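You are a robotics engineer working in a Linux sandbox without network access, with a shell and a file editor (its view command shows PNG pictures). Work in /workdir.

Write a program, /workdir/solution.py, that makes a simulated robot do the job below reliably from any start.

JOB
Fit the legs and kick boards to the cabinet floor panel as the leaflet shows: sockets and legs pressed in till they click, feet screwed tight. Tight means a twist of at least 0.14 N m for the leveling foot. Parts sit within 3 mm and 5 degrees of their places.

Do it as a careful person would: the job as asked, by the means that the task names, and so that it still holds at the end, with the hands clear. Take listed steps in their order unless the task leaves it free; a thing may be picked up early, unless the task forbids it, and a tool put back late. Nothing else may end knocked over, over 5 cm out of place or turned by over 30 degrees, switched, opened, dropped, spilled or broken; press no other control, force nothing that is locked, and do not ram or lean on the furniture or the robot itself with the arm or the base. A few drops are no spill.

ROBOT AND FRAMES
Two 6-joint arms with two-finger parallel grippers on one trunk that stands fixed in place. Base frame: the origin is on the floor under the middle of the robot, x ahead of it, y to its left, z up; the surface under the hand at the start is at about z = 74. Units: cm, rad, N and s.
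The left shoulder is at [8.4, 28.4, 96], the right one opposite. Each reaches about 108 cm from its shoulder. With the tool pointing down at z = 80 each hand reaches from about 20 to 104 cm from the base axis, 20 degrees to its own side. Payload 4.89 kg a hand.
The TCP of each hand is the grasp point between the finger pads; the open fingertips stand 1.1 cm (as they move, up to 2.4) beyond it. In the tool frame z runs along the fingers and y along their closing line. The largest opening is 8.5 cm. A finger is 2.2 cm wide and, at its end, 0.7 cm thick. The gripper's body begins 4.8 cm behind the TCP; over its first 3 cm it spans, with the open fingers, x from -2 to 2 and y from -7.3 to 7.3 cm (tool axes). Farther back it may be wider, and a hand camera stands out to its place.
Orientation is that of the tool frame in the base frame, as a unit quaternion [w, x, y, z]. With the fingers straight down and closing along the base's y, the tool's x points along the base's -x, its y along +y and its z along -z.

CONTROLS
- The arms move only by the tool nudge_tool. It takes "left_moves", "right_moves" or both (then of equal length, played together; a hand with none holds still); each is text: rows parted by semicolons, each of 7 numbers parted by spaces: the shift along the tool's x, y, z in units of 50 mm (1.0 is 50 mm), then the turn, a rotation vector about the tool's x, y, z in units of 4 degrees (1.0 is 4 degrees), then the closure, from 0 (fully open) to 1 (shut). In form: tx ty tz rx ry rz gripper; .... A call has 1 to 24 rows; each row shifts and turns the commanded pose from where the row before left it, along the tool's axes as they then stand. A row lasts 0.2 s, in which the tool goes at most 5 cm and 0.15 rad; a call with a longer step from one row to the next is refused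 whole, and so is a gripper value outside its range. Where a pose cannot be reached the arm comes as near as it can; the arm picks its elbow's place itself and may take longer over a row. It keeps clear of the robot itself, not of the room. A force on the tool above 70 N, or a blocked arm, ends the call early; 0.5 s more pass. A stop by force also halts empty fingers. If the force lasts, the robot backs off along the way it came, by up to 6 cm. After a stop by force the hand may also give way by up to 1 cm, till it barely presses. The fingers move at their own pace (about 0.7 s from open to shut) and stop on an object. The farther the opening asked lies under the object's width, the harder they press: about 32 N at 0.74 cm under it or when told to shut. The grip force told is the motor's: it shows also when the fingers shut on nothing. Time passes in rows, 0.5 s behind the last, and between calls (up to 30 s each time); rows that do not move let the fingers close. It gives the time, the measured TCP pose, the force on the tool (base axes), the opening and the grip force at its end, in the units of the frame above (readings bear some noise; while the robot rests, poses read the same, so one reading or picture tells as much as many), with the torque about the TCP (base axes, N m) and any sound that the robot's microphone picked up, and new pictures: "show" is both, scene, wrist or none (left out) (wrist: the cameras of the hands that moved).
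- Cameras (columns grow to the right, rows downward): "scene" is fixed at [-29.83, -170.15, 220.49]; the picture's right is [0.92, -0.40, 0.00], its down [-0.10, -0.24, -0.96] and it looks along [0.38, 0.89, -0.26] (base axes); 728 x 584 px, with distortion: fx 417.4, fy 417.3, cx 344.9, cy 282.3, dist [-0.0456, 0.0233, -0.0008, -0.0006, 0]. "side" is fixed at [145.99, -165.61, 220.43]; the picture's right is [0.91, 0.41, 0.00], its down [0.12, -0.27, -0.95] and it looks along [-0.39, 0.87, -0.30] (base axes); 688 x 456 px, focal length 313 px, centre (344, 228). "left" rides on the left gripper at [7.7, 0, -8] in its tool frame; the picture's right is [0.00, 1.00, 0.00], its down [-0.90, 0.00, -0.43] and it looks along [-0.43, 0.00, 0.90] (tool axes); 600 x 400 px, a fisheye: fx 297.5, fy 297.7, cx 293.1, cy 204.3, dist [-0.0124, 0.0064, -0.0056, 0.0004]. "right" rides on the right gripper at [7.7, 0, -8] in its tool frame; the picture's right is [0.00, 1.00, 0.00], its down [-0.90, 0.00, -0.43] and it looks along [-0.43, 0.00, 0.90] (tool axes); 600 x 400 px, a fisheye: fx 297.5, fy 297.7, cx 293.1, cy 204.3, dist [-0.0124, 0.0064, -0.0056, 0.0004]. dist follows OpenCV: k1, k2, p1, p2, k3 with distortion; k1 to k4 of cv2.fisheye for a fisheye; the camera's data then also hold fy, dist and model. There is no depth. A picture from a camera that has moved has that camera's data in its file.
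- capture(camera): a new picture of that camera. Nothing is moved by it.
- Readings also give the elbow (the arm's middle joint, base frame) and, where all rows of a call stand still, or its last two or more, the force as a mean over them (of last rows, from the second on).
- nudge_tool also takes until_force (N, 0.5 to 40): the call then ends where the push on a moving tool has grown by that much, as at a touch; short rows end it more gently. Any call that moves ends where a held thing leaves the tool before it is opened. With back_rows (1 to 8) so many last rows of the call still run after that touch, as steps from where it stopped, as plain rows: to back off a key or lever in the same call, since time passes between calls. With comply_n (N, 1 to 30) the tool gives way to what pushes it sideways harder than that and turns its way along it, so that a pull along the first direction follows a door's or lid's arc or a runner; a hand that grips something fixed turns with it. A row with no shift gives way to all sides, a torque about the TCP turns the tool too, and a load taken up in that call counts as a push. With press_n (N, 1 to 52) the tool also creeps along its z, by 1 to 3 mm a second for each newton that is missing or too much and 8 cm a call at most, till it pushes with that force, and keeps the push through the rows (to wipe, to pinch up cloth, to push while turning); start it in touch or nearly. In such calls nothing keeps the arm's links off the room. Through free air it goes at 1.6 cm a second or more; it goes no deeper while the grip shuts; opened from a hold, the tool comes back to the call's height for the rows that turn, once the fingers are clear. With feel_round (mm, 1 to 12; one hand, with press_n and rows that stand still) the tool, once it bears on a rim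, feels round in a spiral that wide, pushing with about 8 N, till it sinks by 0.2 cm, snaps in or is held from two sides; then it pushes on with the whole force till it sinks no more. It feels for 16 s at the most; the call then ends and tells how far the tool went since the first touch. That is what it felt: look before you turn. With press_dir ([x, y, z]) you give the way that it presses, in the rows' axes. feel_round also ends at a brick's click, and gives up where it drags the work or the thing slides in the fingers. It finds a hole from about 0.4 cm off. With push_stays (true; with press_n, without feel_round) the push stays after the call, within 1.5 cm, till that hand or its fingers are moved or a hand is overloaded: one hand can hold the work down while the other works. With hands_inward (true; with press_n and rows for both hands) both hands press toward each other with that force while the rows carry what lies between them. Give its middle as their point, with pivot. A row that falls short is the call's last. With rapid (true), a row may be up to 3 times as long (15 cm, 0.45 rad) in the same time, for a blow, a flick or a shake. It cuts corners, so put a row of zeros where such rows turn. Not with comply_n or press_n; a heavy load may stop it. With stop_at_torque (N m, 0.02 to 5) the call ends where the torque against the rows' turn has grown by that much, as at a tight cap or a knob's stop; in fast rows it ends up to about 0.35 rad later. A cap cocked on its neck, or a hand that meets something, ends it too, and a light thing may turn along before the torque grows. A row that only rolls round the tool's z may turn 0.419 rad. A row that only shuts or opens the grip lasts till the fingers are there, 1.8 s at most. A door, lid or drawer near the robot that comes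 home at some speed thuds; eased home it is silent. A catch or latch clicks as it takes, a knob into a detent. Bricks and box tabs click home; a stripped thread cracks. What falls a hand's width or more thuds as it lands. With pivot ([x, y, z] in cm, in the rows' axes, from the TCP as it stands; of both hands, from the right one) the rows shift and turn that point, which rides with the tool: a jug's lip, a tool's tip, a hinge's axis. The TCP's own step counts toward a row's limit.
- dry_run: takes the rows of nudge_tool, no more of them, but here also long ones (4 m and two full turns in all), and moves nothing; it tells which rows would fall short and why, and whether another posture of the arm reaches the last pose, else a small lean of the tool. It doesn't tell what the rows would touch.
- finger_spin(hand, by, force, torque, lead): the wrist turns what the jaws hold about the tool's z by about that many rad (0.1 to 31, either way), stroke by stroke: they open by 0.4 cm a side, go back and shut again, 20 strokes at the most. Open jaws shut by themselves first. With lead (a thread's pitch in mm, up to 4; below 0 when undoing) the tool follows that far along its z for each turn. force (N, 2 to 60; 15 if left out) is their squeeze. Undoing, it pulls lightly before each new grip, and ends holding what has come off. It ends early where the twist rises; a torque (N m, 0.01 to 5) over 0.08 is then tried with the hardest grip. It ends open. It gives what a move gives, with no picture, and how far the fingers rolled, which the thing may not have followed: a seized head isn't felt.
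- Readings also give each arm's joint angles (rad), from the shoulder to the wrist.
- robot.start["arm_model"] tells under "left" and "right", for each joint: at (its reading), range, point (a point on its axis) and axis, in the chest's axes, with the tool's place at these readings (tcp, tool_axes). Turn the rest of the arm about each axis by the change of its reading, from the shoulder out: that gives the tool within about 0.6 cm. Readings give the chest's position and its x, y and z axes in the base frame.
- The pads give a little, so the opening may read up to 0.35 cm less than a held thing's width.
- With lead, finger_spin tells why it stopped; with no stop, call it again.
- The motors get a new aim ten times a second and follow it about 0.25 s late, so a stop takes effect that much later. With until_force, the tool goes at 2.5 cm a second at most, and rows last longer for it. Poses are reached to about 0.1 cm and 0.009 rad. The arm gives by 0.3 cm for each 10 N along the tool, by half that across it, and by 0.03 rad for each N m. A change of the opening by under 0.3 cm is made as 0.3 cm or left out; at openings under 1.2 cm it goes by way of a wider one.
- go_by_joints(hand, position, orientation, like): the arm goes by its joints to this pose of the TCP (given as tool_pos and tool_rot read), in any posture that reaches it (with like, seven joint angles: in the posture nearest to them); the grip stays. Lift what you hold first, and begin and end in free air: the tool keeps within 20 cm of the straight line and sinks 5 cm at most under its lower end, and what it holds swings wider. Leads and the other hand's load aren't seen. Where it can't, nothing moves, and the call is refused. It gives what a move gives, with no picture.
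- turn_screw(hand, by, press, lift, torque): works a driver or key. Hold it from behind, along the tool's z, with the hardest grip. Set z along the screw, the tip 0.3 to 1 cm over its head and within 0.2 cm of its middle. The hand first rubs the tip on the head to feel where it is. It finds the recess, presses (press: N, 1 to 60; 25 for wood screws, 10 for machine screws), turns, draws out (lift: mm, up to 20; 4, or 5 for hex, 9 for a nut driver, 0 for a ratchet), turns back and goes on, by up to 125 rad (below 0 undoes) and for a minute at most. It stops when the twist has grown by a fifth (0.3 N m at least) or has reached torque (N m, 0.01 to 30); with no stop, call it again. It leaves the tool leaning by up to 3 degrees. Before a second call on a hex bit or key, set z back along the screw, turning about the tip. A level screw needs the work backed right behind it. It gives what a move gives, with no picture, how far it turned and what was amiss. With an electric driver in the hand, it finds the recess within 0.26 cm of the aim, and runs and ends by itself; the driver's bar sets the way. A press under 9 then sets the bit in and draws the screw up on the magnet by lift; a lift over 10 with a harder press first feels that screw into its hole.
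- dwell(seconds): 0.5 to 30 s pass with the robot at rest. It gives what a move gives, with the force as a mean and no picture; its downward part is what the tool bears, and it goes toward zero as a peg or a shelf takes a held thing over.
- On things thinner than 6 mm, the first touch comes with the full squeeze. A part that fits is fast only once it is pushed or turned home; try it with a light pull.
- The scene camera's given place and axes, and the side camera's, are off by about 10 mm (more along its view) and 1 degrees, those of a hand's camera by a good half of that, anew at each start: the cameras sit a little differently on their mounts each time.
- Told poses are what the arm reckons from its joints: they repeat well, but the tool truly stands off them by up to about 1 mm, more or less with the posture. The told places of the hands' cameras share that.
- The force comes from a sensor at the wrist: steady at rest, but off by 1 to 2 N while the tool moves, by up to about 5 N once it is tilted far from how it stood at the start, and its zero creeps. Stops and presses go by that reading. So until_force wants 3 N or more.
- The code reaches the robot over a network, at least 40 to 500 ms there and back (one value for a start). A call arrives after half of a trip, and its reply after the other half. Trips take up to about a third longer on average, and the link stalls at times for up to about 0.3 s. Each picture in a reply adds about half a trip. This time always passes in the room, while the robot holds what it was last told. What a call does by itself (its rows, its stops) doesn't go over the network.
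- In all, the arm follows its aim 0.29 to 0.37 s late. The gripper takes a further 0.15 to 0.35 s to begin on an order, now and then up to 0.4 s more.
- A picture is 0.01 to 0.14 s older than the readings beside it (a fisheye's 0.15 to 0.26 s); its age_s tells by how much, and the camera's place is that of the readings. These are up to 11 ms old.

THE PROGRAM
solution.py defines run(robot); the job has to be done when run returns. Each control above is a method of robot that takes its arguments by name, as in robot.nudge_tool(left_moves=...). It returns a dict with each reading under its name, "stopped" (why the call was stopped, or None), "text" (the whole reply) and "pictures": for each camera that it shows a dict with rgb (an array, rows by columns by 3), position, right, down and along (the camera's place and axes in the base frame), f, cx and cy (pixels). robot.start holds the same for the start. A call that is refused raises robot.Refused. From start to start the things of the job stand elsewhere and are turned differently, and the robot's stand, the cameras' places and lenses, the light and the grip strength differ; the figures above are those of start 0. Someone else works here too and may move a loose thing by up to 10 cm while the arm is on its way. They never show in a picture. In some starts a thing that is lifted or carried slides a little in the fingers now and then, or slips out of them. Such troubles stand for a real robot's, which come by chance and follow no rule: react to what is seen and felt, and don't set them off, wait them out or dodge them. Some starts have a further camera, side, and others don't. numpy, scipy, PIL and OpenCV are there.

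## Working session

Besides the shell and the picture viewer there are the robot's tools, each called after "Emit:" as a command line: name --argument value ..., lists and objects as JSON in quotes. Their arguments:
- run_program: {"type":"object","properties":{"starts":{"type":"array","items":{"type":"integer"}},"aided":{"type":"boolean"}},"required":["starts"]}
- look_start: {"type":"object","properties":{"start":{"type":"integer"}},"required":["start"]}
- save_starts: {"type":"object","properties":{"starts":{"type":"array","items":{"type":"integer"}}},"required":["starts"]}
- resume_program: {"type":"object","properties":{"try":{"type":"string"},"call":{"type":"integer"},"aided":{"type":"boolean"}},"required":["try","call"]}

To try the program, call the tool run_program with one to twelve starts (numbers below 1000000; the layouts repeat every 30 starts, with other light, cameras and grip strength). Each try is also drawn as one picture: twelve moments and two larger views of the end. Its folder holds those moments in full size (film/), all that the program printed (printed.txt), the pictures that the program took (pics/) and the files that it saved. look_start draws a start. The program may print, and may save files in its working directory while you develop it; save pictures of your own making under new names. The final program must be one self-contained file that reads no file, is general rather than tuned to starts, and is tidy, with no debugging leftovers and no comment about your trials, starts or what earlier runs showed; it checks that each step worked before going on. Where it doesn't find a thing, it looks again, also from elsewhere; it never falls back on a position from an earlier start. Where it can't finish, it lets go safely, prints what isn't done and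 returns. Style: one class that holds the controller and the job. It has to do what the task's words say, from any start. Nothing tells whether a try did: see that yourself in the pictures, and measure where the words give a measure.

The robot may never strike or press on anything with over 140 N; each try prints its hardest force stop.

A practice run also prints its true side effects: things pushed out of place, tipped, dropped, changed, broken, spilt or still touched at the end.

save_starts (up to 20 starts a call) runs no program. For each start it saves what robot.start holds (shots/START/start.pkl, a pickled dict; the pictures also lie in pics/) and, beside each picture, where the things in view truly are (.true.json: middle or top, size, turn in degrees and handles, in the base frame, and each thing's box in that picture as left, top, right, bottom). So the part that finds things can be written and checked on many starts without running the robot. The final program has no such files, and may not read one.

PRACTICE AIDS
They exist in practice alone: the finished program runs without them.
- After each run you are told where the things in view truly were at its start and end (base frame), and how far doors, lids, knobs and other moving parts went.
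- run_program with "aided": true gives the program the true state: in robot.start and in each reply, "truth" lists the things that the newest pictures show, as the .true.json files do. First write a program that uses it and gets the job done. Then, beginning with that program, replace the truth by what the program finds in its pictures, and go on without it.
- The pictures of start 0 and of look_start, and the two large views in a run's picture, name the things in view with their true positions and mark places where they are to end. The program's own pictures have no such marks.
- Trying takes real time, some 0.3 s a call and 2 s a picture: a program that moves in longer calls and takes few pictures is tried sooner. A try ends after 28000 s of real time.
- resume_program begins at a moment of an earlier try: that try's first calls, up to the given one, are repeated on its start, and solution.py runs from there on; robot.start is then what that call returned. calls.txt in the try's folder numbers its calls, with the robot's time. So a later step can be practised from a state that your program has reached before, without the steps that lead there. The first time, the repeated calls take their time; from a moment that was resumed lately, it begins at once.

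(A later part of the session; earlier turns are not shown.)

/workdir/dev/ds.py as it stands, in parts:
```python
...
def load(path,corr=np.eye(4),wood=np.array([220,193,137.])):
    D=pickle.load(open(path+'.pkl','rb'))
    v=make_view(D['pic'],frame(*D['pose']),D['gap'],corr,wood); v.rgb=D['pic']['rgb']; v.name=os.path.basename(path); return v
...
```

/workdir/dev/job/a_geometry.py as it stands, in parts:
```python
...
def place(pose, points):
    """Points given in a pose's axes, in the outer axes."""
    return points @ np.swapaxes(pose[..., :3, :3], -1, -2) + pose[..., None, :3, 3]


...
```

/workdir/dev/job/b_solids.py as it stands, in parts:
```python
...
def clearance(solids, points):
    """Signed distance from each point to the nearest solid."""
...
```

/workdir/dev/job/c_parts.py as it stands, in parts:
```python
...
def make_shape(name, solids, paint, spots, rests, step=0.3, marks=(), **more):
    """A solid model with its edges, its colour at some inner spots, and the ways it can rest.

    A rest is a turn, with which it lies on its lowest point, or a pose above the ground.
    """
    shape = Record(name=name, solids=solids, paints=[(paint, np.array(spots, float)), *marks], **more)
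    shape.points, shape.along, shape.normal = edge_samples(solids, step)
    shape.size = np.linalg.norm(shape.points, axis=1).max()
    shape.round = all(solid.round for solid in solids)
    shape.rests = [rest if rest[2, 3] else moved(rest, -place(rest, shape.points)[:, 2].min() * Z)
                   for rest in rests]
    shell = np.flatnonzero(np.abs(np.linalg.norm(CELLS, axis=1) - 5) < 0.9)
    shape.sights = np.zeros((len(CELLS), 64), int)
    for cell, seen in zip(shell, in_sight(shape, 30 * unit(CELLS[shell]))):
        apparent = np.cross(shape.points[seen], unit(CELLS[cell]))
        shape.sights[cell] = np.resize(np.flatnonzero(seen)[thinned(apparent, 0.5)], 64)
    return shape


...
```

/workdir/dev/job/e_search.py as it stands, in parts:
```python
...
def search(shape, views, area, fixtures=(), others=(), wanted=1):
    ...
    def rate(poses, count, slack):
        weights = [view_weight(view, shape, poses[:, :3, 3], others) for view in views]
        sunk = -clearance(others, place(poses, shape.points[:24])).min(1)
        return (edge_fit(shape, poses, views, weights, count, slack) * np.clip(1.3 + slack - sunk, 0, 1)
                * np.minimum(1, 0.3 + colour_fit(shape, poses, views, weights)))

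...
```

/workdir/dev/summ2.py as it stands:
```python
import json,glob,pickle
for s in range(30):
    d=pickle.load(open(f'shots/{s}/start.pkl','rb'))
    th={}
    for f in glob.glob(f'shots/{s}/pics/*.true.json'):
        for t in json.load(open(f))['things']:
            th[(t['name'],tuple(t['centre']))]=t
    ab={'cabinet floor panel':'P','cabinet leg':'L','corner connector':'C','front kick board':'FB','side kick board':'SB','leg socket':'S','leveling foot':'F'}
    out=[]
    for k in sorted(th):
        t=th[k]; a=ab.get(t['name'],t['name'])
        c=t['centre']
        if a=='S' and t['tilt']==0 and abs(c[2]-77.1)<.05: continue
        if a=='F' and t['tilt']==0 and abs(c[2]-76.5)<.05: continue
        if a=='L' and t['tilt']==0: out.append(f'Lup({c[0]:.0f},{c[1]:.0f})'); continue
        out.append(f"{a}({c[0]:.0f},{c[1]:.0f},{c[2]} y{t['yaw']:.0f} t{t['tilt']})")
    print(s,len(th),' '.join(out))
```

```bash
cd /workdir; cat dev/ds.py dev/base.py dev/t3.py dev/t12.py dev/all.sh; cat solution.py; cat dev/t14.py dev/t13.py
```

```text
"""dataset helpers"""
import glob, pickle, os, sys, time, json
for _f in sorted(glob.glob('/workdir/dev/job/[a-e]_*.py')): exec(compile(open(_f).read(),_f,'exec'))
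np.set_printoptions(precision=2,suppress=True,linewidth=200)
DIRS={int(d.split('start')[1]):d for d in sorted(glob.glob('/workdir/runs/01[012]_start*'))}
def load(path,corr=np.eye(4),wood=np.array([220,193,137.])):
    D=pickle.load(open(path+'.pkl','rb'))
    v=make_view(D['pic'],frame(*D['pose']),D['gap'],corr,wood); v.rgb=D['pic']['rgb']; v.name=os.path.basename(path); return v
def truth(s):
    T={}
    for f in glob.glob(f'/workdir/shots/{s%30}/pics/*.true.json'):
        for t in json.load(open(f))['things']: T[(t['name'],tuple(t['centre']))]=t
    return list(T.values())
def survey(s):
    f=f'/workdir/dev/cal/{s}.pkl'; C=pickle.load(open(f,'rb')) if os.path.exists(f) else {'r':np.eye(4),'l':np.eye(4)}
    return [load(f'{DIRS[s]}/{h}{i}',C[h],C.get('wood'+h,np.array([220,193,137.]))) for h,n in (('r',8),('l',5)) for i in range(n)]
def draw(v,items,scale=1.0,g=.8,others=(),crop=None):
    im=cv2.resize((255*(v.rgb/255.)**g).astype('uint8'),None,fx=scale,fy=scale,interpolation=cv2.INTER_CUBIC)
    for k,(shape,pose) in enumerate(items):
        p,a,_=outline(v,shape,pose,others)
        for u in (project(v,p)+.5)*scale-.5: cv2.circle(im,(int(u[0]*16),int(u[1]*16)),int(8+4*scale),[(255,0,0),(0,255,0),(0,255,255),(255,0,255)][k%4],-1,cv2.LINE_AA,4)
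    if crop is not None:
        c=(project(v,np.array(crop[0],float))*scale).astype(int); r=crop[1]
        im=np.pad(im,((r,r),(r,r),(0,0))); c=np.clip(c,0,[im.shape[1]-2*r,im.shape[0]-2*r]); im=im[c[1]:c[1]+2*r,c[0]:c[0]+2*r]
    im=np.ascontiguousarray(im[::-1,::-1]); cv2.putText(im,str(getattr(v,'name','')),(4,14),0,.5,(255,255,0),1); return im
def save(L,cols,name='a'):
    H=max(a.shape[0] for a in L); W=max(a.shape[1] for a in L)
    L=[np.pad(a,((0,H-a.shape[0]),(0,W-a.shape[1]),(0,0))) for a in L]
    while len(L)%cols: L.append(L[0]*0)
    cv2.imwrite(f'/workdir/view/{name}.png',np.vstack([np.hstack(L[i:i+cols]) for i in range(0,len(L),cols)])[:,:,::-1])
def mk(solids,step):
    p,a,n=edge_samples(solids,step); return Record(solids=solids,points=p,along=a,normal=n)
def ortho(v,o,ex,ey,w,h,res,step=1):
    a,b=np.meshgrid(np.arange(-w/2,w/2,res),np.arange(-h/2,h/2,res))
    im=cv2.remap(v.rgb,np.float32(project(v,np.array(o)+a[...,None]*np.array(ex)+b[...,None]*np.array(ey))),None,cv2.INTER_CUBIC); ov=im.copy()
    for t in range(-int(w/2/step)*step,int(w/2)+1,step):
        x=int(round((t+w/2)/res)); cv2.line(ov,(x,0),(x,im.shape[0]),(255,0,0) if t==0 else (0,255,255),1); cv2.putText(im,str(t),(x+2,10),0,.35,(255,0,255),1)
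    for t in range(-int(h/2/step)*step,int(h/2)+1,step):
        y=int(round((t+h/2)/res)); cv2.line(ov,(0,y),(im.shape[1],y),(255,0,0) if t==0 else (0,255,255),1); cv2.putText(im,str(t),(2,y-2),0,.35,(255,0,255),1)
    return cv2.addWeighted(im,.75,ov,.25,0)
def dimfit(build,p0,cases,step=.4,free=None,reaches=(4,3,2,1.5,1.2,1.2),spread=[1,1,1,5,5,5],verbose=True):
    """cases: list of [pose, views, others]; build(p)->solids"""
    p=np.array(p0,float); n=len(p)
    for reach in reaches:
        sh=mk(build(p),step); S=sh.solids; A=np.eye(n)*1e-2; b=np.zeros(n); res=[]
        def disp(P,p2):
            S2=build(p2); d=np.stack([np.abs(clearance([s],P)) for s in S]); k=d.argmin(0); out=np.zeros_like(P)
            for i,(s,t) in enumerate(zip(S,S2)):
                l=local(s,P[k==i]); l2=l/s.half*t.half
                if s.round and s.bore:
                    inn=np.hypot(l[:,0],l[:,1])<s.bore+.01; l2[inn,:2]=l[inn,:2]/s.bore*t.bore
                out[k==i]=place(t.pose,l2)
            return out-P
        for c in cases:
            c[0]=pose=refine(sh,c[0],c[1],spread,c[2],reaches=(reach,reach))
            H=np.zeros((n+6,n+6)); g=np.zeros(n+6); H[n:,n:]=np.diag(np.r_[spread[:3],np.radians(spread[3:])]**-2.)
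            for v in c[1]:
                P,al,_=outline(v,sh,pose,c[2])
                if len(P)<6: continue
                f,nr,w=match_edges(v,P,al,reach); u=project(v,P); m=((f-u)*nr).sum(1)
                sl=np.stack([((project(v,P+.02*a)-u)*nr).sum(1)/.02 for a in np.eye(3)],1); Pl=place(inverse(pose),P)
                J=np.c_[np.stack([((disp(Pl,p+1e-3*e)@pose[:3,:3].T)*sl).sum(1)/1e-3 for e in np.eye(n)],1),sl,np.cross(P-pose[:3,3],sl)]
                w=w/(1+(m/(.6*reach))**2)**2; H+=J.T*w@J; g+=J.T@(w*m); res.append(m[w>.2])
            K=H[:n,n:]@np.linalg.inv(H[n:,n:]); A+=H[:n,:n]-K@H[n:,:n]; b+=g[:n]-K@g[n:]
        p+=np.linalg.solve(A,b)
    if verbose: print(np.round(p,3).tolist(),'sd',np.round(np.sqrt(np.diag(np.linalg.inv(A))),3).tolist(),'rms %.2f'%np.concatenate(res).std())
    return p,mk(build(p),step)
def near(V,p,d=42): return [v for v in V if np.linalg.norm(v.camera[:3,3]-p[:3,3])<d]
import numpy as np, cv2, pickle, os, time
from scipy.spatial.transform import Rotation as Rot
DOWN=np.diag([-1.,1,-1])
def q2R(q): return Rot.from_quat([q[1],q[2],q[3],q[0]]).as_matrix()
def Rz(a): return Rot.from_euler('z',a,degrees=True).as_matrix()
def Ry(a): return Rot.from_euler('y',a,degrees=True).as_matrix()
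def Rx(a): return Rot.from_euler('x',a,degrees=True).as_matrix()
class B:
    def __init__(s,robot):
        s.r=robot; s.last=robot.start; s.g={'left':0,'right':0}; s.t0=time.time(); s.verbose=True
    def pose(s,h): return np.array(s.last[h+'_tool_pos']),q2R(s.last[h+'_tool_rot'])
    def show(s,h,tag=''):
        L=s.last
        extra=[l for l in L['text'].split('\n') if not l.startswith(('left','right','chest','clock','head','stopped'))]
        print(tag,h,'t',L['clock'],'p',L[h+'_tool_pos'],'F',L[h+'_contact_force'],'T',L[h+'_wrist_torque'],'gap',L[h+'_finger_gap'],L[h+'_grasp_force'],(L['stopped'] or '')[:60],extra or '')
    def move(s,h,p,R=None,step=4.5,hold=0,**kw):
        p0,R0=s.pose(h); p=np.array(p,float)
        if R is None: R=R0
        rv=Rot.from_matrix(R0.T@R).as_rotvec()
        n=int(max(1,np.ceil(np.linalg.norm(p-p0)/step),np.ceil(np.linalg.norm(rv)/0.14)))
        rows=[]
        for i in range(n):
            Ri=R0@Rot.from_rotvec(rv*i/n).as_matrix()
            t=Ri.T@(p-p0)/n/5
            rows.append(' '.join(f'{v:.5f}' for v in [*t,*(np.degrees(rv)/n/4),s.g[h]]))
        rows+=[f'0 0 0 0 0 0 {s.g[h]}']*hold
        for i in range(0,len(rows),24):
            s.last=s.r.nudge_tool(**{h+'_moves':';'.join(rows[i:i+24])},**kw)
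            if s.last['stopped']: break
        p1,R1=s.pose(h)
        e=np.linalg.norm(p1-p); a=np.degrees(Rot.from_matrix(R.T@R1).magnitude())
        if s.verbose or e>.5 or a>2 or s.last['stopped']: s.show(h,f'move err {e:.2f} {a:.2f}')
    def still(s,h,n=3,**kw):
        s.last=s.r.nudge_tool(**{h+'_moves':';'.join([f'0 0 0 0 0 0 {s.g[h]}']*n)},**kw); s.show(h,'still')
    def grip(s,h,gap):
        s.g[h]=round(float(np.clip(1-gap/8.5,0,1)),4); s.still(h,1)
    def snap(s,h,name):
        r=s.r.capture(camera=h)
        cv2.imwrite(name+'.png',r['pictures'][h]['rgb'][:,:,::-1])
        pickle.dump(dict(pic=r['pictures'][h],pose=s.pose(h) if h in('left','right') else None,truth=r.get('truth'),gap=s.last.get(h+'_finger_gap')),open(name+'.pkl','wb'))
        return r
    def look(s,h,target,dist,yaw=0,tilt=0):
        """camera axis through target; tilt=0 is the camera looking straight down"""
        R=Rz(yaw)@Ry(25.5-tilt)@DOWN
        cam=np.array(target)-dist*R@np.array([-.43,0,.903])
        s.move(h,cam-R@np.array([7.7,0,-8]),R)
    def truth(s,name=None):
        for t in s.last.get('truth',[]):
            if name is None or name in t['name']: print('   ',t['name'],t['centre'],t['yaw'],t['tilt'])
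def path(b,h,poses,**kw):
    p0,R0=b.cmd if getattr(b,'cmd',None) else b.pose(h); rows=[]
    for p,R in poses:
        rows.append(' '.join(f'{v:.5f}' for v in [*(R0.T@(p-p0)/5),*(np.degrees(Rot.from_matrix(R0.T@R).as_rotvec())/4),b.g[h]])); p0,R0=p,R
    b.last=b.r.nudge_tool(**{h+'_moves':';'.join(rows)},**kw); b.cmd=None if b.last['stopped'] else (p0,R0)
class C(B):
    """tracks the commanded pose"""
    def __init__(s,r): B.__init__(s,r); s.aim={h:s.pose(h) for h in('left','right')}
    def move(s,h,p,R=None,step=4.5,hold=2,**kw):
        p0,R0=s.aim[h]; p=np.array(p,float)
        if R is None: R=R0
        rv=Rot.from_matrix(R0.T@R).as_rotvec()
        n=int(max(1,np.ceil(np.linalg.norm(p-p0)/step),np.ceil(np.linalg.norm(rv)/0.14)))
        rows=[' '.join(f'{v:.5f}' for v in [*((R0@Rot.from_rotvec(rv*i/n).as_matrix()).T@(p-p0)/n/5),*(np.degrees(rv)/n/4),s.g[h]]) for i in range(n)]+[f'0 0 0 0 0 0 {s.g[h]}']*hold
        for i in range(0,len(rows),24):
            s.last=s.r.nudge_tool(**{h+'_moves':';'.join(rows[i:i+24])},**kw)
            if s.last['stopped']: break
        p1,R1=s.pose(h); e=np.linalg.norm(p1-p); a=np.degrees(Rot.from_matrix(R.T@R1).magnitude())
        if s.verbose or e>.2 or a>1 or s.last['stopped'] or 'heard' in s.last['text']: s.show(h,f'move err {e:.2f} {a:.2f}')
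        s.aim[h]=(p,R)
        if s.last['stopped'] or ((e>.08 or a>.5) and np.linalg.norm(s.last[h+'_contact_force'])<3): s.aim[h]=s.pose(h)
    def still(s,h,n=3,**kw):
        s.last=s.r.nudge_tool(**{h+'_moves':';'.join([f'0 0 0 0 0 0 {s.g[h]}']*n)},**kw)
        if kw or s.verbose or 'heard' in s.last['text']: s.show(h,'still')
        if kw: s.aim[h]=s.pose(h)
exec(open('/workdir/dev/ds.py').read())
HOLES=np.array([[-8.5,-9.5,.9],[-8.5,9.5,.9],[8.5,-9.5,.9],[8.5,9.5,.9]])
def hole(v,P):
    res=.04; a,b=np.meshgrid(*[np.arange(-2.5,2.5,res)]*2); uv=project(v,P+np.stack([a,b,0*a],-1))
    im=cv2.remap(v.image[...,0],np.float32(uv),None,cv2.INTER_LINEAR); bg=np.median(im)
    n,lab,st,ce=cv2.connectedComponentsWithStats(np.uint8(im<.55*bg))
    c=[i for i in range(1,n) if .8<st[i,4]*res*res<2.5 and abs(st[i,2]-st[i,3])<8 and st[i,4]>.7*st[i,2]*st[i,3]]
    if len(c)==1:
        u=project(v,P+[*(ce[c[0]]*res-2.5),0])
        if v.usable.flat[pixel_index(v,u)] and np.linalg.norm(v.camera[:3,3]-P)<48: return u
def cal(V,pan):
    obs=[(v,j,hole(v,P)) for v in V for j,P in enumerate(place(pan,HOLES))]; obs=[o for o in obs if o[2] is not None]
    def f(x):
        c=varied(np.eye(4),x[:6]); p=place(varied(pan,np.r_[x[6:9],0,0,x[9]]),HOLES)
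        for v in V: v.camera=v.told@c
        return np.r_[np.concatenate([project(v,p[j])-u for v,j,u in obs]),x[8]/.1]
    r=least_squares(f,np.zeros(10),loss='soft_l1',f_scale=.5,diff_step=None,jac=lambda x:np.stack([(f(x+e)-f(x-e))/2e-3 for e in np.eye(10)*1e-3],1)); f(r.x)
    return varied(np.eye(4),r.x[:6]),varied(pan,np.r_[r.x[6:9],0,0,r.x[9]]),r,len(obs)
for s in sorted(DIRS):
    t=[t for t in truth(s) if 'panel' in t['name']][0]; pan=frame(t['centre'])@turn(Z,t['yaw']+90.); C={}
    for h,n in (('r',6),('l',5)):
        V=[load(f'{DIRS[s]}/{h}{i}') for i in range(n)]
        C[h],p,r,k=cal(V,pan); C['pan'+h]=p
        print(s,h,k,r.x[:3],np.degrees(r.x[3:6]),'pan',r.x[6:9],round(np.degrees(r.x[9]),2),'rms %.2f'%r.fun.std())
    pickle.dump(C,open(f'dev/cal/{s}.pkl','wb'))
exec(open('/workdir/dev/ds.py').read())
NAMES={'panel':'panel','front board':'front','side board':'side','connector':'connector','leg':'cabinet leg','socket':'socket','foot':'foot'}
CNT={'front board':1,'side board':1,'leg':4,'connector':1,'socket':4,'foot':4}
def centre(f): return place(f.pose,np.array([{'front board':[0,2.62,0],'side board':[0,2.62,0],'connector':[.6,.6,0]}.get(f.shape.name,[0,0,0.])]))[0]
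def report(s,kept,found):
    TT=truth(s); out=[]
    for f in kept:
        if f.shape.name not in NAMES: out.append(f'{f.shape.name}:{f.score:.2f}'); continue
        t=min([t for t in TT if NAMES[f.shape.name] in t['name']],key=lambda t:np.linalg.norm(centre(f)-t['centre'])); d=np.linalg.norm(centre(f)-t['centre']); a=lean(f.pose[:3,2])
        a=min(abs(a-t['tilt']),abs(180-a-t['tilt'])) if f.shape in (LEG,CONNECTOR) and t['tilt']>20 or f.shape is CONNECTOR else abs(a-t['tilt'])
        out.append(f"{f.shape.name[:2]}:{f.score:.2f}"+(f"[{d:.2f},{a:.0f}{'!!' if d>.5 or a>8 else ''}]" if d>.22 or a>3 else ''))
    fal={}
    for f in found:
        if f.shape.name in NAMES and min(np.linalg.norm(centre(f)-t['centre']) for t in TT if NAMES[f.shape.name] in t['name'])>1.5: fal[f.shape.name[:2]]=max(fal.get(f.shape.name[:2],0),round(float(f.score),2))
    print(s,len(kept),' '.join(out),'FALSE',fal,flush=True)
def run(s):
    V=survey(s); R,Lv=V[:8],V[8:]; tm=[time.time()]; tick=lambda:tm.append(time.time())
    pan=search(PANEL,R[:4],((60,-35),(100,20)))[0]; c=pan.pose[:2,3]; tick()
    tray=search(TRAY,Lv,(c+(-20,20),c+(20,48)))[0]; rack=search(RACK,R,(c+(-20,-48),c+(20,-20)))[0]; leaf=search(LEAFLET,V,(c+(18,-25),c+(45,25)))[0]; tick()
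    fix=[pan,tray,rack]; kept=fix+[leaf]; A=(c+(-30,-62),c+(32,-8)); B=(c+(-30,8),c+(25,50)); allf=[]
    for shapes,W,ar,n in (((SIDE_BOARD,FRONT_BOARD),R,A,1),((LEG,CONNECTOR),R,A,4),((SOCKET,FOOT),Lv,B,4)):
        found=[]
        for sh in shapes: found+=search(sh,W,ar,fix,solids_of([k for k in kept[3:]+distinct(found,CNT,.52) if k.shape is LEAFLET or (ar[0]<k.pose[:2,3]).all() and (ar[1]>k.pose[:2,3]).all()])+[posed(k.shape.solids[:1],k.pose)[0] for k in fix],1 if sh is CONNECTOR else n); tick()
        kept+=distinct(found,{'front board':1,'side board':1,'leg':4,'connector':1,'socket':4,'foot':4},.2); allf+=found
    ev=[]
    for k in kept:
        if k.shape is LEG:
            e=bore_evidence(k,R,solids_of([o for o in kept if o is not k])); ev.append(abs(e))
            if e<0: k.pose=unspun(LEG,k.pose@DOWN)
    report(s,kept,allf); print('   bore',np.array(ev),flush=True); pickle.dump([(k.shape.name,k.pose) for k in kept],open(f'dev/cal/found{s}.pkl','wb'))
    if len(sys.argv)==2: print(np.diff(tm)); save([draw(V[i],[(k.shape,k.pose) for k in kept],1.3,others=solids_of(kept)) for i in (4,5,6,11)],2)
    return kept
if __name__=='__main__':
    for s in map(int,sys.argv[1:]): run(s)
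export OMP_NUM_THREADS=1 OPENBLAS_NUM_THREADS=1; (python3 $1 1 2 3 5 6 7 9 > /tmp/a.txt 2>&1 & python3 $1 10 11 12 13 15 17 18 > /tmp/b.txt 2>&1; wait); cat /tmp/a.txt /tmp/b.txt
import sys; sys.path.insert(0,'/workdir/dev')
from base import C, Rz, Ry, np
exec(open('/workdir/dev/job/a_geometry.py').read())
def run(robot):
    b=C(robot); L='left'; R='right'; b.verbose=False; b.show=lambda *a:None
    def look(h,t,dist,yaw,pitch,name):
        out=unit(np.array([t[0]-6,t[1]-42*SIDE[h],0]))
        for k in range(0,50,4):
            Rm=(turn(np.cross(out,Z),float(k))@turn(Z,float(yaw))@turn(Y,-float(pitch))@DOWN)[:3,:3]
            p=np.array([*t,75.])-Rm@(dist*np.array([-.22,0,.975])+[7.7,0,-8]); p[2]=max(p[2],94)
            s=solve_arm(h,frame(p,Rm))
            if s.reached and s.elbow>.4: break
        b.move(h,p,Rm); b.snap(h,name)
    b.move(L,[50,45,108],DOWN[:3,:3])
    look(R,[80,-8],42,0,5,'r0')
    P=np.array([t['centre'] for t in b.r.capture(camera=R)['truth'] if 'panel' in t['name']][0][:2])
    for i,(d,dist,yaw,pitch) in enumerate([((0,-4),33,75,15),((0,0),31,0,-5),((0,-12),33,-85,20),((-12,-24),30,-30,-10),((12,-24),30,0,0),((0,-42),33,0,0),((3,-42),32,80,15)]):
        look(R,P+d,dist,yaw,pitch,f'r{i+1}')
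    b.move(R,[50,-45,108],DOWN[:3,:3])
    for i,(d,dist,yaw,pitch) in enumerate([((0,8),33,-75,15),((0,0),34,0,8),((0,14),33,75,20),((-12,30),29,20,-10),((-4,32),30,0,12)]):
        look(L,P+d,dist,yaw,pitch,f'l{i}')
exec(open('/workdir/dev/t13.py').read().split("if __name__")[0])
L=[]
for s,sh,p in ((1,FOOT,[58.6,31.8,76.4]),(13,SOCKET,[59.1,16.2,75.9]),(18,FOOT,[66.6,27.7,75.7]),(11,LEG,[75.5,-28,76.5]),(12,CONNECTOR,[96.6,-31,76.3])):
    V=survey(s); V=V[8:] if sh in(FOOT,SOCKET) else V[:8]; K=known(s); fix=K[:3]; c=np.array(p[:2]); oth=solids_of(K[3:6])+[posed(k.shape.solids[:1],k.pose)[0] for k in fix]
    F=search(sh,V,(c-2,c+2),fix,oth,1); f=F[0]
    w=[view_weight(v,f.shape,f.pose[None,:3,3],oth) for v in V]
    print(s,f.pose[:3,3],lean(f.pose[:3,2]).round(),round(f.score,2),colour_fit(sh,f.pose[None],V,w),np.array([x[0][0]*outline(v,sh,f.pose,oth)[2] for x,v in zip(w,V)]))
    W=sorted(V,key=lambda v:-len(outline(v,f.shape,f.pose,oth)[0])*view_weight(v,f.shape,f.pose[None,:3,3],oth)[0][0])[:2]
    L+=[draw(v,[(f.shape,f.pose)],3,.6,others=oth,crop=(f.pose[:3,3],150)) for v in W]
    for v in W:
        v.rgb=v.rgb//2; v.rgb[(v.edges.min(0)==0).reshape(400,600)]=(0,255,0); L.append(draw(v,[],3,1,crop=(f.pose[:3,3],150)))
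save(L,4)
exec(open('/workdir/dev/t12.py').read().split("if __name__")[0])
SH={k.name:k for k in (PANEL,TRAY,RACK,LEAFLET,SOCKET,LEG,FOOT,FRONT_BOARD,SIDE_BOARD,CONNECTOR)}
def known(s): return [Record(shape=SH[n],pose=p) for n,p in pickle.load(open(f'dev/cal/found{s}.pkl','rb'))]
if __name__=='__main__':
  L=[]
  for s in (7,12,2):
    V=survey(s); K=known(s); fix=K[:3]; c=K[0].pose[:2,3]; oth=solids_of(K[3:6])+[posed(k.shape.solids[:1],k.pose)[0] for k in fix]
    F=search(CONNECTOR,V[:8],(c+(-30,-62),c+(32,-8)),fix,oth,2); F=distinct(F,{'connector':4},.2)
    for f in F:
        print(s,f.pose[:3,3],lean(f.pose[:3,2]).round(),round(f.score,2))
        W=sorted(V[:8],key=lambda v:-len(outline(v,f.shape,f.pose,oth)[0])*view_weight(v,f.shape,f.pose[None,:3,3],oth)[0][0])[:2]
        L+=[draw(v,[(f.shape,f.pose)],2,others=oth,crop=(f.pose[:3,3],110)) for v in W]
    while len(L)%8: L.append(L[0]*0)
  save(L,8)
```

```bash
cd /workdir; python3 dev/summ2.py; ls start0 start0/pics runs; cat dev/mo.py
```

```text
0 16 P(81,-10,74.9 y-92 t0) L(63,-34,76.8 y-147 t90) L(70,-30,76.8 y-167 t90) Lup(77,-32) Lup(83,-32) C(90,-32,79.3 y87 t0) FB(76,-41,79.3 y-2 t0) SB(76,-50,79.3 y-2 t0)
1 16 P(79,-9,74.9 y-90 t0) L(61,-24,75.6 y-122 t90) Lup(71,-30) Lup(78,-30) Lup(84,-30) C(90,-33,79.3 y156 t0) FB(77,-39,79.3 y0 t0) S(61,12,76.0 y-124 t32) F(59,32,76.4 y-95 t93) SB(77,-48,79.3 y0 t0)
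2 16 P(79,-9,74.9 y-94 t0) L(61,-24,75.6 y-100 t89) L(66,-29,76.8 y-47 t90) L(72,-30,76.8 y-73 t90) L(86,-32,76.8 y-165 t90) C(98,-30,75.5 y93 t90) FB(75,-39,79.3 y-4 t0) S(61,23,76.0 y-46 t31) SB(75,-48,79.3 y-4 t0)
3 16 P(83,-8,74.9 y-93 t0) L(64,-33,76.1 y-118 t77) L(71,-29,76.8 y22 t90) Lup(76,-30) Lup(89,-30) C(103,-29,75.5 y-88 t90) FB(82,-39,79.3 y0 t0) S(66,16,76.1 y173 t35) SB(82,-48,79.3 y0 t0)
4 16 P(79,-9,74.9 y-90 t0) L(61,-24,75.6 y-110 t90) L(63,-33,76.8 y-153 t90) L(74,-29,76.8 y78 t90) Lup(84,-30) C(90,-30,79.3 y-90 t0) FB(77,-39,79.3 y0 t0) S(59,22,75.9 y4 t30) SB(77,-48,79.3 y0 t0)
5 16 P(83,2,74.9 y-89 t0) L(60,-21,76.8 y-103 t90) L(69,-21,76.8 y-75 t90) Lup(75,-22) L(81,-20,76.8 y-117 t90) C(90,-21,79.3 y-44 t0) FB(75,-31,79.3 y6 t0) F(60,40,75.9 y145 t0) SB(77,-40,79.3 y6 t0)
6 16 P(78,-4,74.9 y-90 t0) L(59,-28,76.1 y-141 t75) L(65,-22,76.8 y-78 t90) Lup(78,-25) L(82,-26,76.8 y-16 t90) C(96,-30,75.5 y162 t90) FB(77,-34,79.3 y0 t0) S(61,27,76.0 y124 t33) SB(77,-43,79.3 y0 t0)
7 16 P(80,-8,74.9 y-89 t0) L(59,-26,75.6 y180 t90) L(68,-34,76.8 y-121 t90) L(72,-29,76.8 y-130 t90) L(78,-34,76.8 y-17 t90) C(90,-33,79.3 y-95 t0) FB(76,-41,79.3 y-5 t0) SB(85,-55,79.3 y162 t0)
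8 16 P(80,-13,74.9 y-87 t0) L(59,-26,75.6 y-83 t90) L(69,-35,76.8 y-128 t90) Lup(78,-35) L(86,-37,76.8 y120 t90) C(99,-36,75.5 y95 t90) FB(77,-44,79.3 y0 t0) SB(85,-56,78.1 y-1 t0)
9 16 P(79,-4,74.9 y-90 t0) Lup(65,-25) L(67,-41,76.8 y-175 t90) Lup(71,-25) Lup(77,-25) C(98,-26,75.3 y-88 t90) FB(76,-34,79.3 y-1 t0) SB(85,-54,76.3 y-161 t45)
10 16 P(81,-8,74.9 y-92 t0) Lup(65,-32) L(71,-34,76.8 y-90 t90) L(76,-31,76.8 y78 t90) L(88,-33,76.8 y-126 t90) C(100,-41,75.3 y-87 t90) FB(77,-42,79.3 y-4 t0) SB(76,-51,79.3 y-4 t0)
11 16 P(78,-7,74.9 y-173 t0) L(64,-33,76.8 y-59 t89) L(75,-34,76.8 y40 t90) L(76,-28,76.5 y135 t76) L(81,-34,76.8 y170 t90) C(92,-33,79.3 y34 t0) FB(78,-41,79.3 y5 t0) SB(79,-50,79.3 y5 t0)
12 16 P(79,-9,74.9 y-90 t0) L(62,-28,76.8 y141 t90) L(70,-27,76.8 y106 t87) Lup(78,-30) L(86,-28,76.8 y-108 t90) C(97,-31,76.3 y-106 t77) FB(77,-39,79.3 y0 t0) SB(77,-48,79.3 y0 t0)
13 16 P(84,-9,74.9 y-91 t0) Lup(66,-32) Lup(72,-32) Lup(78,-32) L(83,-32,76.8 y-26 t90) C(92,-33,79.3 y100 t0) FB(78,-41,79.3 y3 t0) S(59,16,75.9 y92 t30) SB(82,-60,77.2 y-1 t90)
14 16 P(81,-8,74.9 y-90 t0) Lup(66,-31) Lup(72,-31) L(77,-29,76.8 y63 t90) L(84,-32,76.8 y-130 t90) C(93,-29,79.3 y-139 t0) FB(78,-40,79.3 y0 t0) S(61,14,76.1 y100 t35) SB(74,-52,78.1 y0 t0)
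15 16 P(89,-14,74.9 y-90 t0) L(76,-38,76.8 y74 t90) Lup(81,-37) L(86,-36,76.8 y108 t90) Lup(94,-38) C(99,-36,79.3 y165 t0) FB(86,-46,79.3 y-6 t0) SB(85,-55,79.3 y-6 t0)
16 16 P(79,-9,74.9 y-90 t0) L(61,-31,76.8 y174 t90) Lup(70,-31) L(75,-28,76.8 y164 t90) Lup(82,-30) C(88,-30,79.3 y-86 t0) FB(76,-40,79.3 y4 t0) SB(77,-49,79.3 y4 t0)
17 16 P(77,-9,74.9 y-90 t0) L(58,-22,75.6 y118 t89) L(61,-29,76.8 y-140 t90) Lup(70,-30) L(83,-28,76.8 y28 t90) C(90,-28,79.3 y92 t0) FB(76,-40,79.3 y0 t0) S(61,22,76.1 y-102 t34) SB(86,-52,78.1 y-1 t0)
18 16 P(84,-9,74.9 y-90 t0) L(69,-32,76.8 y7 t90) Lup(76,-30) L(84,-31,76.8 y-156 t90) L(91,-28,76.8 y64 t90) C(101,-32,78.2 y-68 t49) FB(81,-40,79.3 y-3 t0) S(65,19,76.0 y89 t13) F(67,28,75.7 y30 t54) SB(81,-48,79.3 y-3 t0)
19 16 P(79,-9,74.9 y-90 t0) L(64,-30,76.8 y-135 t89) L(72,-32,76.8 y-38 t90) Lup(77,-31) Lup(83,-31) C(97,-33,75.5 y91 t90) FB(77,-40,79.3 y2 t0) S(61,22,76.0 y-10 t33) SB(77,-49,79.3 y2 t0)
20 16 P(80,-8,74.9 y-90 t0) L(65,-28,76.8 y-164 t90) L(72,-29,76.8 y-66 t90) Lup(78,-31) L(83,-34,76.8 y-99 t90) C(91,-34,79.3 y-80 t0) FB(76,-40,79.3 y-5 t0) S(61,21,76.1 y-115 t34) SB(76,-49,79.3 y-5 t0)
21 16 P(79,-9,74.9 y-90 t0) L(64,-32,76.8 y-150 t90) L(71,-32,76.8 y71 t90) L(77,-30,76.8 y9 t90) Lup(82,-31) C(90,-27,79.3 y179 t0) FB(77,-41,79.3 y11 t0) SB(79,-50,79.3 y11 t0)
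22 16 P(80,-9,74.9 y-90 t0) Lup(63,-30) Lup(70,-30) Lup(76,-30) Lup(82,-30) C(98,-32,75.5 y-80 t90) FB(76,-39,79.3 y2 t0) F(60,16,75.7 y97 t54) SB(76,-48,79.3 y2 t0)
23 16 P(83,-9,74.9 y-95 t0) Lup(66,-31) Lup(72,-31) Lup(78,-32) L(85,-33,76.8 y108 t90) C(91,-32,79.3 y-94 t0) FB(77,-41,79.3 y-4 t0) S(59,13,75.9 y72 t30) SB(77,-50,79.3 y-4 t0)
24 16 P(80,-9,74.9 y-90 t0) L(65,-39,76.8 y-117 t90) L(71,-33,76.8 y-92 t90) L(80,-25,75.6 y89 t90) L(84,-34,76.8 y-12 t90) C(89,-28,79.3 y55 t0) FB(78,-43,79.3 y13 t0) S(61,12,76.1 y30 t34) SB(80,-51,79.3 y13 t0)
25 16 P(84,-14,74.9 y-90 t0) Lup(70,-35) Lup(77,-35) L(87,-35,76.8 y21 t90) L(93,-35,76.8 y-101 t90) C(106,-43,75.3 y-101 t90) FB(82,-44,79.3 y2 t0) S(66,18,76.1 y-144 t34) SB(83,-52,79.3 y2 t0)
26 16 P(80,-9,74.9 y-90 t0) L(64,-26,75.6 y90 t90) L(75,-32,76.8 y160 t90) L(78,-46,76.8 y-100 t90) Lup(81,-30) C(89,-28,79.3 y164 t0) FB(74,-40,79.3 y2 t0) SB(81,-60,75.7 y-171 t42)
27 16 P(84,-9,74.9 y-90 t0) L(66,-25,75.7 y89 t93) L(66,-32,76.7 y141 t74) L(77,-28,76.8 y114 t90) Lup(83,-30) C(94,-28,79.3 y144 t0) FB(82,-39,79.3 y0 t0) S(64,29,75.9 y-169 t30) S(66,11,76.1 y86 t34) SB(90,-52,78.1 y1 t0)
28 16 P(77,2,74.9 y-180 t0) L(62,-20,76.8 y27 t89) L(73,-13,75.6 y87 t90) L(85,-24,76.8 y85 t90) L(85,-15,75.6 y63 t90) C(100,-28,75.3 y-87 t90) FB(76,-30,79.3 y-7 t0) SB(75,-39,79.3 y-7 t0)
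29 16 P(78,-9,74.9 y-92 t0) L(63,-32,76.8 y-85 t90) Lup(73,-30) L(80,-33,76.8 y-113 t90) L(87,-33,76.8 y17 t90) C(92,-31,79.3 y-93 t0) FB(78,-40,79.3 y-3 t0) SB(78,-49,79.3 y-3 t0)
runs:
003_start0
004_start0
005_start0
006_start0
007_start0
008_start22
009_start22
010_start12
010_start13
011_start1
011_start10
011_start11
011_start15
011_start17
011_start18
011_start2
011_start3
011_start5
011_start6
011_start7
011_start9

start0:
pics

start0/pics:
000_left.json
000_left.png
000_right.json
000_right.png
000_scene.json
000_scene.png
000_side.json
000_side.png
import cv2,numpy as np,sys
# usage: mo.py dir cols scale gamma names... (name or name:x0,y0,x1,y1 in the rotated picture)
d,cols,sc,g=sys.argv[1],int(sys.argv[2]),float(sys.argv[3]),float(sys.argv[4])
L=[]
for n in sys.argv[5:]:
    n,*c=n.split(':')
    a=cv2.imread(f'{d}/{n}.png')
    if a.shape[:2]==(400,600): a=cv2.rotate(a,cv2.ROTATE_180)
    if c: x0,y0,x1,y1=map(int,c[0].split(',')); a=a[y0:y1,x0:x1]
    a=cv2.resize((255*(a/255.)**g).astype('uint8'),None,fx=sc,fy=sc,interpolation=cv2.INTER_CUBIC)
    cv2.putText(a,n.split('/')[-1],(4,16),0,.55,(0,255,255),1); L.append(a)
H=max(a.shape[0] for a in L); W=max(a.shape[1] for a in L)
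L=[np.pad(a,((0,H-a.shape[0]),(0,W-a.shape[1]),(0,0))) for a in L]
while len(L)%cols: L.append(L[0]*0)
cv2.imwrite('/workdir/view/a.png',np.vstack([np.hstack(L[i:i+cols]) for i in range(0,len(L),cols)]))
```

View /workdir/start0/pics/000_scene.png

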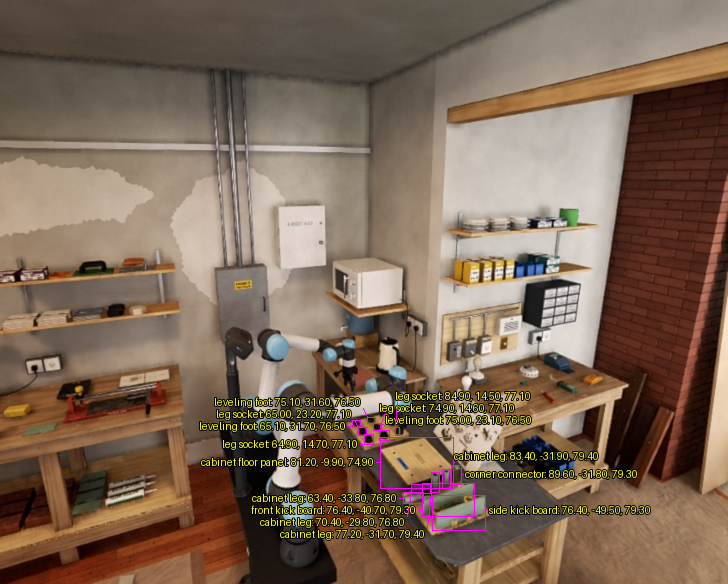

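```bash
cd /workdir; time bash dev/all.sh dev/t12.py
```

```text
1 18 pa:0.83 tray:0.80 rack:0.47 leaflet:0.77 si:0.62 fr:0.54 le:0.76 le:0.72 le:0.72 le:0.62 co:0.61 so:0.73 so:0.70 so:0.67 so:0.65 fo:0.60[2.08,180!!] fo:0.57[1.84,180!!] fo:0.53[1.86,180!!] FALSE {'fr': 0.43, 'co': 0.43, 'fo': 0.6}
   bore [1.99 2.33 0.27 2.48]
2 19 pa:0.78 tray:0.80 rack:0.44 leaflet:0.77 si:0.62 fr:0.59 le:0.65 le:0.65 le:0.64 le:0.59 co:0.55 so:0.71 so:0.70 so:0.68 fo:0.59[1.83,180!!] fo:0.57[2.26,172!!] fo:0.55[1.85,180!!] so:0.54 fo:0.52[1.84,180!!] FALSE {'fr': 0.44, 'le': 0.51, 'co': 0.35, 'so': 0.36, 'fo': 0.59}
   bore [0.25 0.45 0.   0.  ]
3 19 pa:0.84 tray:0.78 rack:0.42 leaflet:0.75 fr:0.67 si:0.64 le:0.72 co:0.64 le:0.59 le:0.52 le:0.40[45.98,172!!] so:0.69 so:0.66 fo:0.61[2.07,180!!] fo:0.60[2.09,179!!] so:0.60 fo:0.60[1.82,180!!] fo:0.58[2.08,180!!] so:0.39[0.69,164!!] FALSE {'si': 0.41, 'fr': 0.54, 'le': 0.4, 'co': 0.41, 'fo': 0.61}
   bore [0.3  2.31 2.5  0.08]
5 19 pa:0.81 tray:0.82 rack:0.34 leaflet:0.80 si:0.63 fr:0.62 le:0.71 le:0.68 le:0.65 co:0.61 le:0.60 so:0.70 so:0.69 so:0.68 so:0.67 fo:0.58[2.05,176!!] fo:0.58 fo:0.58[2.03,179!!] fo:0.50[1.83,180!!] FALSE {'si': 0.28, 'fr': 0.34, 'co': 0.39, 'so': 0.47, 'fo': 0.58}
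   bore [2.54 0.02 0.01 0.08]
6 19 pa:0.83 tray:0.78 rack:0.41 leaflet:0.79 fr:0.70 si:0.64 le:0.73 le:0.73 le:0.67 le:0.64 co:0.58 so:0.73 so:0.70 so:0.67 fo:0.63[2.05,179!!] so:0.61 fo:0.60[2.09,179!!] fo:0.59[2.04,179!!] fo:0.58[1.86,180!!] FALSE {'si': 0.43, 'fr': 0.38, 'co': 0.33, 'fo': 0.63}
   bore [0.05 1.24 0.34 0.34]
7 19 pa:0.79 tray:0.79 rack:0.35 leaflet:0.73 fr:0.65 si:0.59 le:0.69 le:0.66 le:0.65 le:0.65 co:0.53 so:0.67 so:0.65 so:0.64 so:0.64 fo:0.59[2.05,175!!] fo:0.54[1.83,180!!] fo:0.53[2.09,179!!] fo:0.53[1.85,180!!] FALSE {'si': 0.38, 'fr': 0.39, 'co': 0.42, 'so': 0.33, 'fo': 0.59}
   bore [0.37 0.02 0.22 0.  ]
9 19 pa:0.85 tray:0.82 rack:0.56 leaflet:0.82 si:0.76 fr:0.57 le:0.73 le:0.71 co:0.68 le:0.56 le:0.44 so:0.68 so:0.68 so:0.67 so:0.62 fo:0.60[1.90,164!!] fo:0.58[1.81,180!!] fo:0.54[1.84,180!!] fo:0.53[1.82,180!!] FALSE {'si': 0.43, 'fr': 0.42, 'le': 0.39, 'co': 0.38, 'fo': 0.6}
   bore [2.02 0.13 2.33 2.36]
10 19 pa:0.82 tray:0.84 rack:0.38 leaflet:0.78 si:0.65 fr:0.61 le:0.72 le:0.68 co:0.68 le:0.67 le:0.66 so:0.73 so:0.70 so:0.70 so:0.66 fo:0.61[2.01,175!!] fo:0.57[2.26,173!!] fo:0.56[1.82,180!!] fo:0.54[1.85,180!!] FALSE {'si': 0.26, 'fr': 0.45, 'co': 0.34, 'so': 0.4, 'fo': 0.61}
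   bore [0.81 0.4  1.78 0.46]
11 19 pa:0.85 tray:0.80 rack:0.31 leaflet:0.75 fr:0.65 si:0.62 le:0.73 le:0.72 le:0.70 le:0.68 co:0.61 so:0.70 so:0.66 so:0.65 so:0.64 fo:0.56[1.80,180!!] fo:0.56[1.82,180!!] fo:0.53[1.85,180!!] fo:0.52[2.05,178!!] FALSE {'si': 0.36, 'fr': 0.39, 'co': 0.39, 'so': 0.27, 'fo': 0.56}
   bore [0.27 0.24 0.23 0.32]
12 19 pa:0.82 tray:0.81 rack:0.33 leaflet:0.74 fr:0.69 si:0.62 le:0.74 le:0.74 le:0.74 co:0.70 le:0.70 so:0.72 so:0.70 so:0.69 so:0.68 fo:0.60[2.05,178!!] fo:0.60[2.18,177!!] fo:0.56[1.81,180!!] fo:0.55[1.84,180!!] FALSE {'si': 0.42, 'fr': 0.43, 'co': 0.45, 'fo': 0.6}
   bore [2.13 0.06 0.33 0.07]
13 18 pa:0.86 tray:0.83 rack:0.46 leaflet:0.79 si:0.63 fr:0.56 le:0.73 le:0.70 le:0.70 le:0.70 co:0.64 so:0.71 so:0.71 so:0.67 fo:0.64[1.72,161!!] fo:0.62[1.69,158!!] fo:0.60[1.85,180!!] fo:0.57[1.84,180!!] FALSE {'si': 0.32, 'fr': 0.26, 'co': 0.41, 'so': 0.39, 'fo': 0.64}
   bore [2.34 1.63 2.5  0.35]
15 19 pa:0.80 tray:0.85 rack:0.37 leaflet:0.79 si:0.64 fr:0.59 le:0.79 le:0.78 le:0.74 le:0.72 co:0.61 so:0.73 so:0.72 so:0.71 so:0.71 fo:0.63[2.14,172!!] fo:0.59[2.08,180!!] fo:0.58[2.08,180!!] fo:0.56[1.83,180!!] FALSE {'si': 0.33, 'fr': 0.39, 'co': 0.37, 'so': 0.42, 'fo': 0.63}
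   bore [3.02 2.33 0.66 0.41]
17 19 pa:0.82 tray:0.79 rack:0.44 leaflet:0.76 si:0.68 fr:0.64 le:0.73[0.23,0] le:0.73[0.23,0] le:0.71[0.24,0] le:0.67 co:0.62 so:0.73 so:0.71 so:0.70 so:0.63 fo:0.61[2.05,179!!] fo:0.59[1.83,180!!] fo:0.57[2.05,180!!] fo:0.57[2.05,166!!] FALSE {'si': 0.25, 'fr': 0.31, 'co': 0.38, 'so': 0.38, 'fo': 0.61}
   bore [0.3  0.33 2.29 0.16]
18 19 pa:0.85 tray:0.83 rack:0.38 leaflet:0.75 fr:0.72 si:0.66 le:0.78 le:0.77 le:0.73 le:0.72 co:0.57[0.67,1!!] so:0.71 so:0.71 so:0.68 so:0.58 fo:0.58[2.11,180!!] fo:0.57[1.81,180!!] fo:0.57[2.08,179!!] fo:0.50 FALSE {'si': 0.42, 'fr': 0.32, 'co': 0.41, 'so': 0.39, 'fo': 0.58}
   bore [2.29 0.39 0.13 0.28]
real	5m17.281s
user	10m5.259s
sys	0m2.702s
```

```bash
cd /workdir; python3 - <<'E'
import re
p='dev/job/e_search.py'; s=open(p).read()
s=s.replace("sunk = -clearance(others, place(poses, shape.points[:24])).min(1)","sunk = -clearance(others, place(poses, shape.body[:24])).min(1)")
open(p,'w').write(s)
p='dev/job/c_parts.py'; s=open(p).read()
s=s.replace("    shape.round = all(","    shape.body = shape.points[np.hypot(*shape.points.T[:2]) > 1]\n    shape.round = all(")
open(p,'w').write(s)
import pickle,json
D=pickle.load(open('shots/0/start.pkl','rb'))
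print(D.keys()); print(json.dumps(D['arm_model']['left'],default=str)[:1500])
E
ls -la --time-style=full-iso runs/011_start*/printed.txt | awk '{print $7,$9}'
python3 - <<'E'
import cv2,numpy as np
L=[]
for s in (0,5,15,28):
    a=cv2.imread(f'/workdir/shots/{s}/pics/000_scene.png'); print(a.shape); L.append(cv2.resize(a,(728,584)))
cv2.imwrite('/workdir/view/a.png',np.vstack([np.hstack(L[:2]),np.hstack(L[2:])]))
E
```

```text
dict_keys(['stopped', 'text', 'clock', 'left_tool_pos', 'left_tool_rot', 'left_contact_force', 'left_wrist_torque', 'left_finger_gap', 'left_grasp_force', 'left_joint angles', 'left_elbow', 'right_tool_pos', 'right_tool_rot', 'right_contact_force', 'right_wrist_torque', 'right_finger_gap', 'right_grasp_force', 'right_joint angles', 'right_elbow', 'chest position', 'chest axes', 'pictures', 'arm_model'])
{"at": [-0.17226, 0.22061, 0.0, 1.72386, 1.94482, 1.57097, -0.17261], "range": [[-2.96706, 2.96706], [-1.65806, 1.95477], [0.0, 0.0], [0.03491, 2.86234], [-1.15192, 4.76475], [-2.96706, 2.96706], [-3.05433, 3.05433]], "point": [[6.0, 42.0, 0.0], [8.37, 28.4, 0.0], [8.37, 28.4, 0.0], [15.29, 42.9, 41.47], [51.24, 49.16, 27.15], [53.42, 36.65, 27.15], [63.27, 38.36, 17.16]], "axis": [[0.0, 0.0, -1.0], [-0.1714, 0.9852, 0.0], [0.0, 0.0, 0.0], [-0.1714, 0.9852, 0.0], [0.1714, -0.9852, 0.0], [0.9852, 0.1714, 0.0002], [-0.0002, -0.0001, 1.0]], "slides": [false, false, false, false, false, false, false], "tcp": [63.27, 38.37, 2.95], "tool_axes": [[-1.0, 0.0004, -0.0002], [0.0004, 1.0, 0.0001], [0.0002, 0.0001, -1.0]]}
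20:53:56.540983762 runs/011_start1/printed.txt
20:54:23.549142670 runs/011_start10/printed.txt
20:54:53.811083905 runs/011_start11/printed.txt
20:54:23.888682908 runs/011_start15/printed.txt
20:54:00.420906127 runs/011_start17/printed.txt
20:53:59.732910415 runs/011_start18/printed.txt
20:54:46.912066520 runs/011_start2/printed.txt
20:54:50.108684014 runs/011_start3/printed.txt
20:54:20.430391389 runs/011_start5/printed.txt
20:54:24.818012797 runs/011_start6/printed.txt
20:54:48.957656513 runs/011_start7/printed.txt
20:54:00.600570995 runs/011_start9/printed.txt
(584, 728, 3)
(584, 728, 3)
(584, 728, 3)
(584, 728, 3)
```

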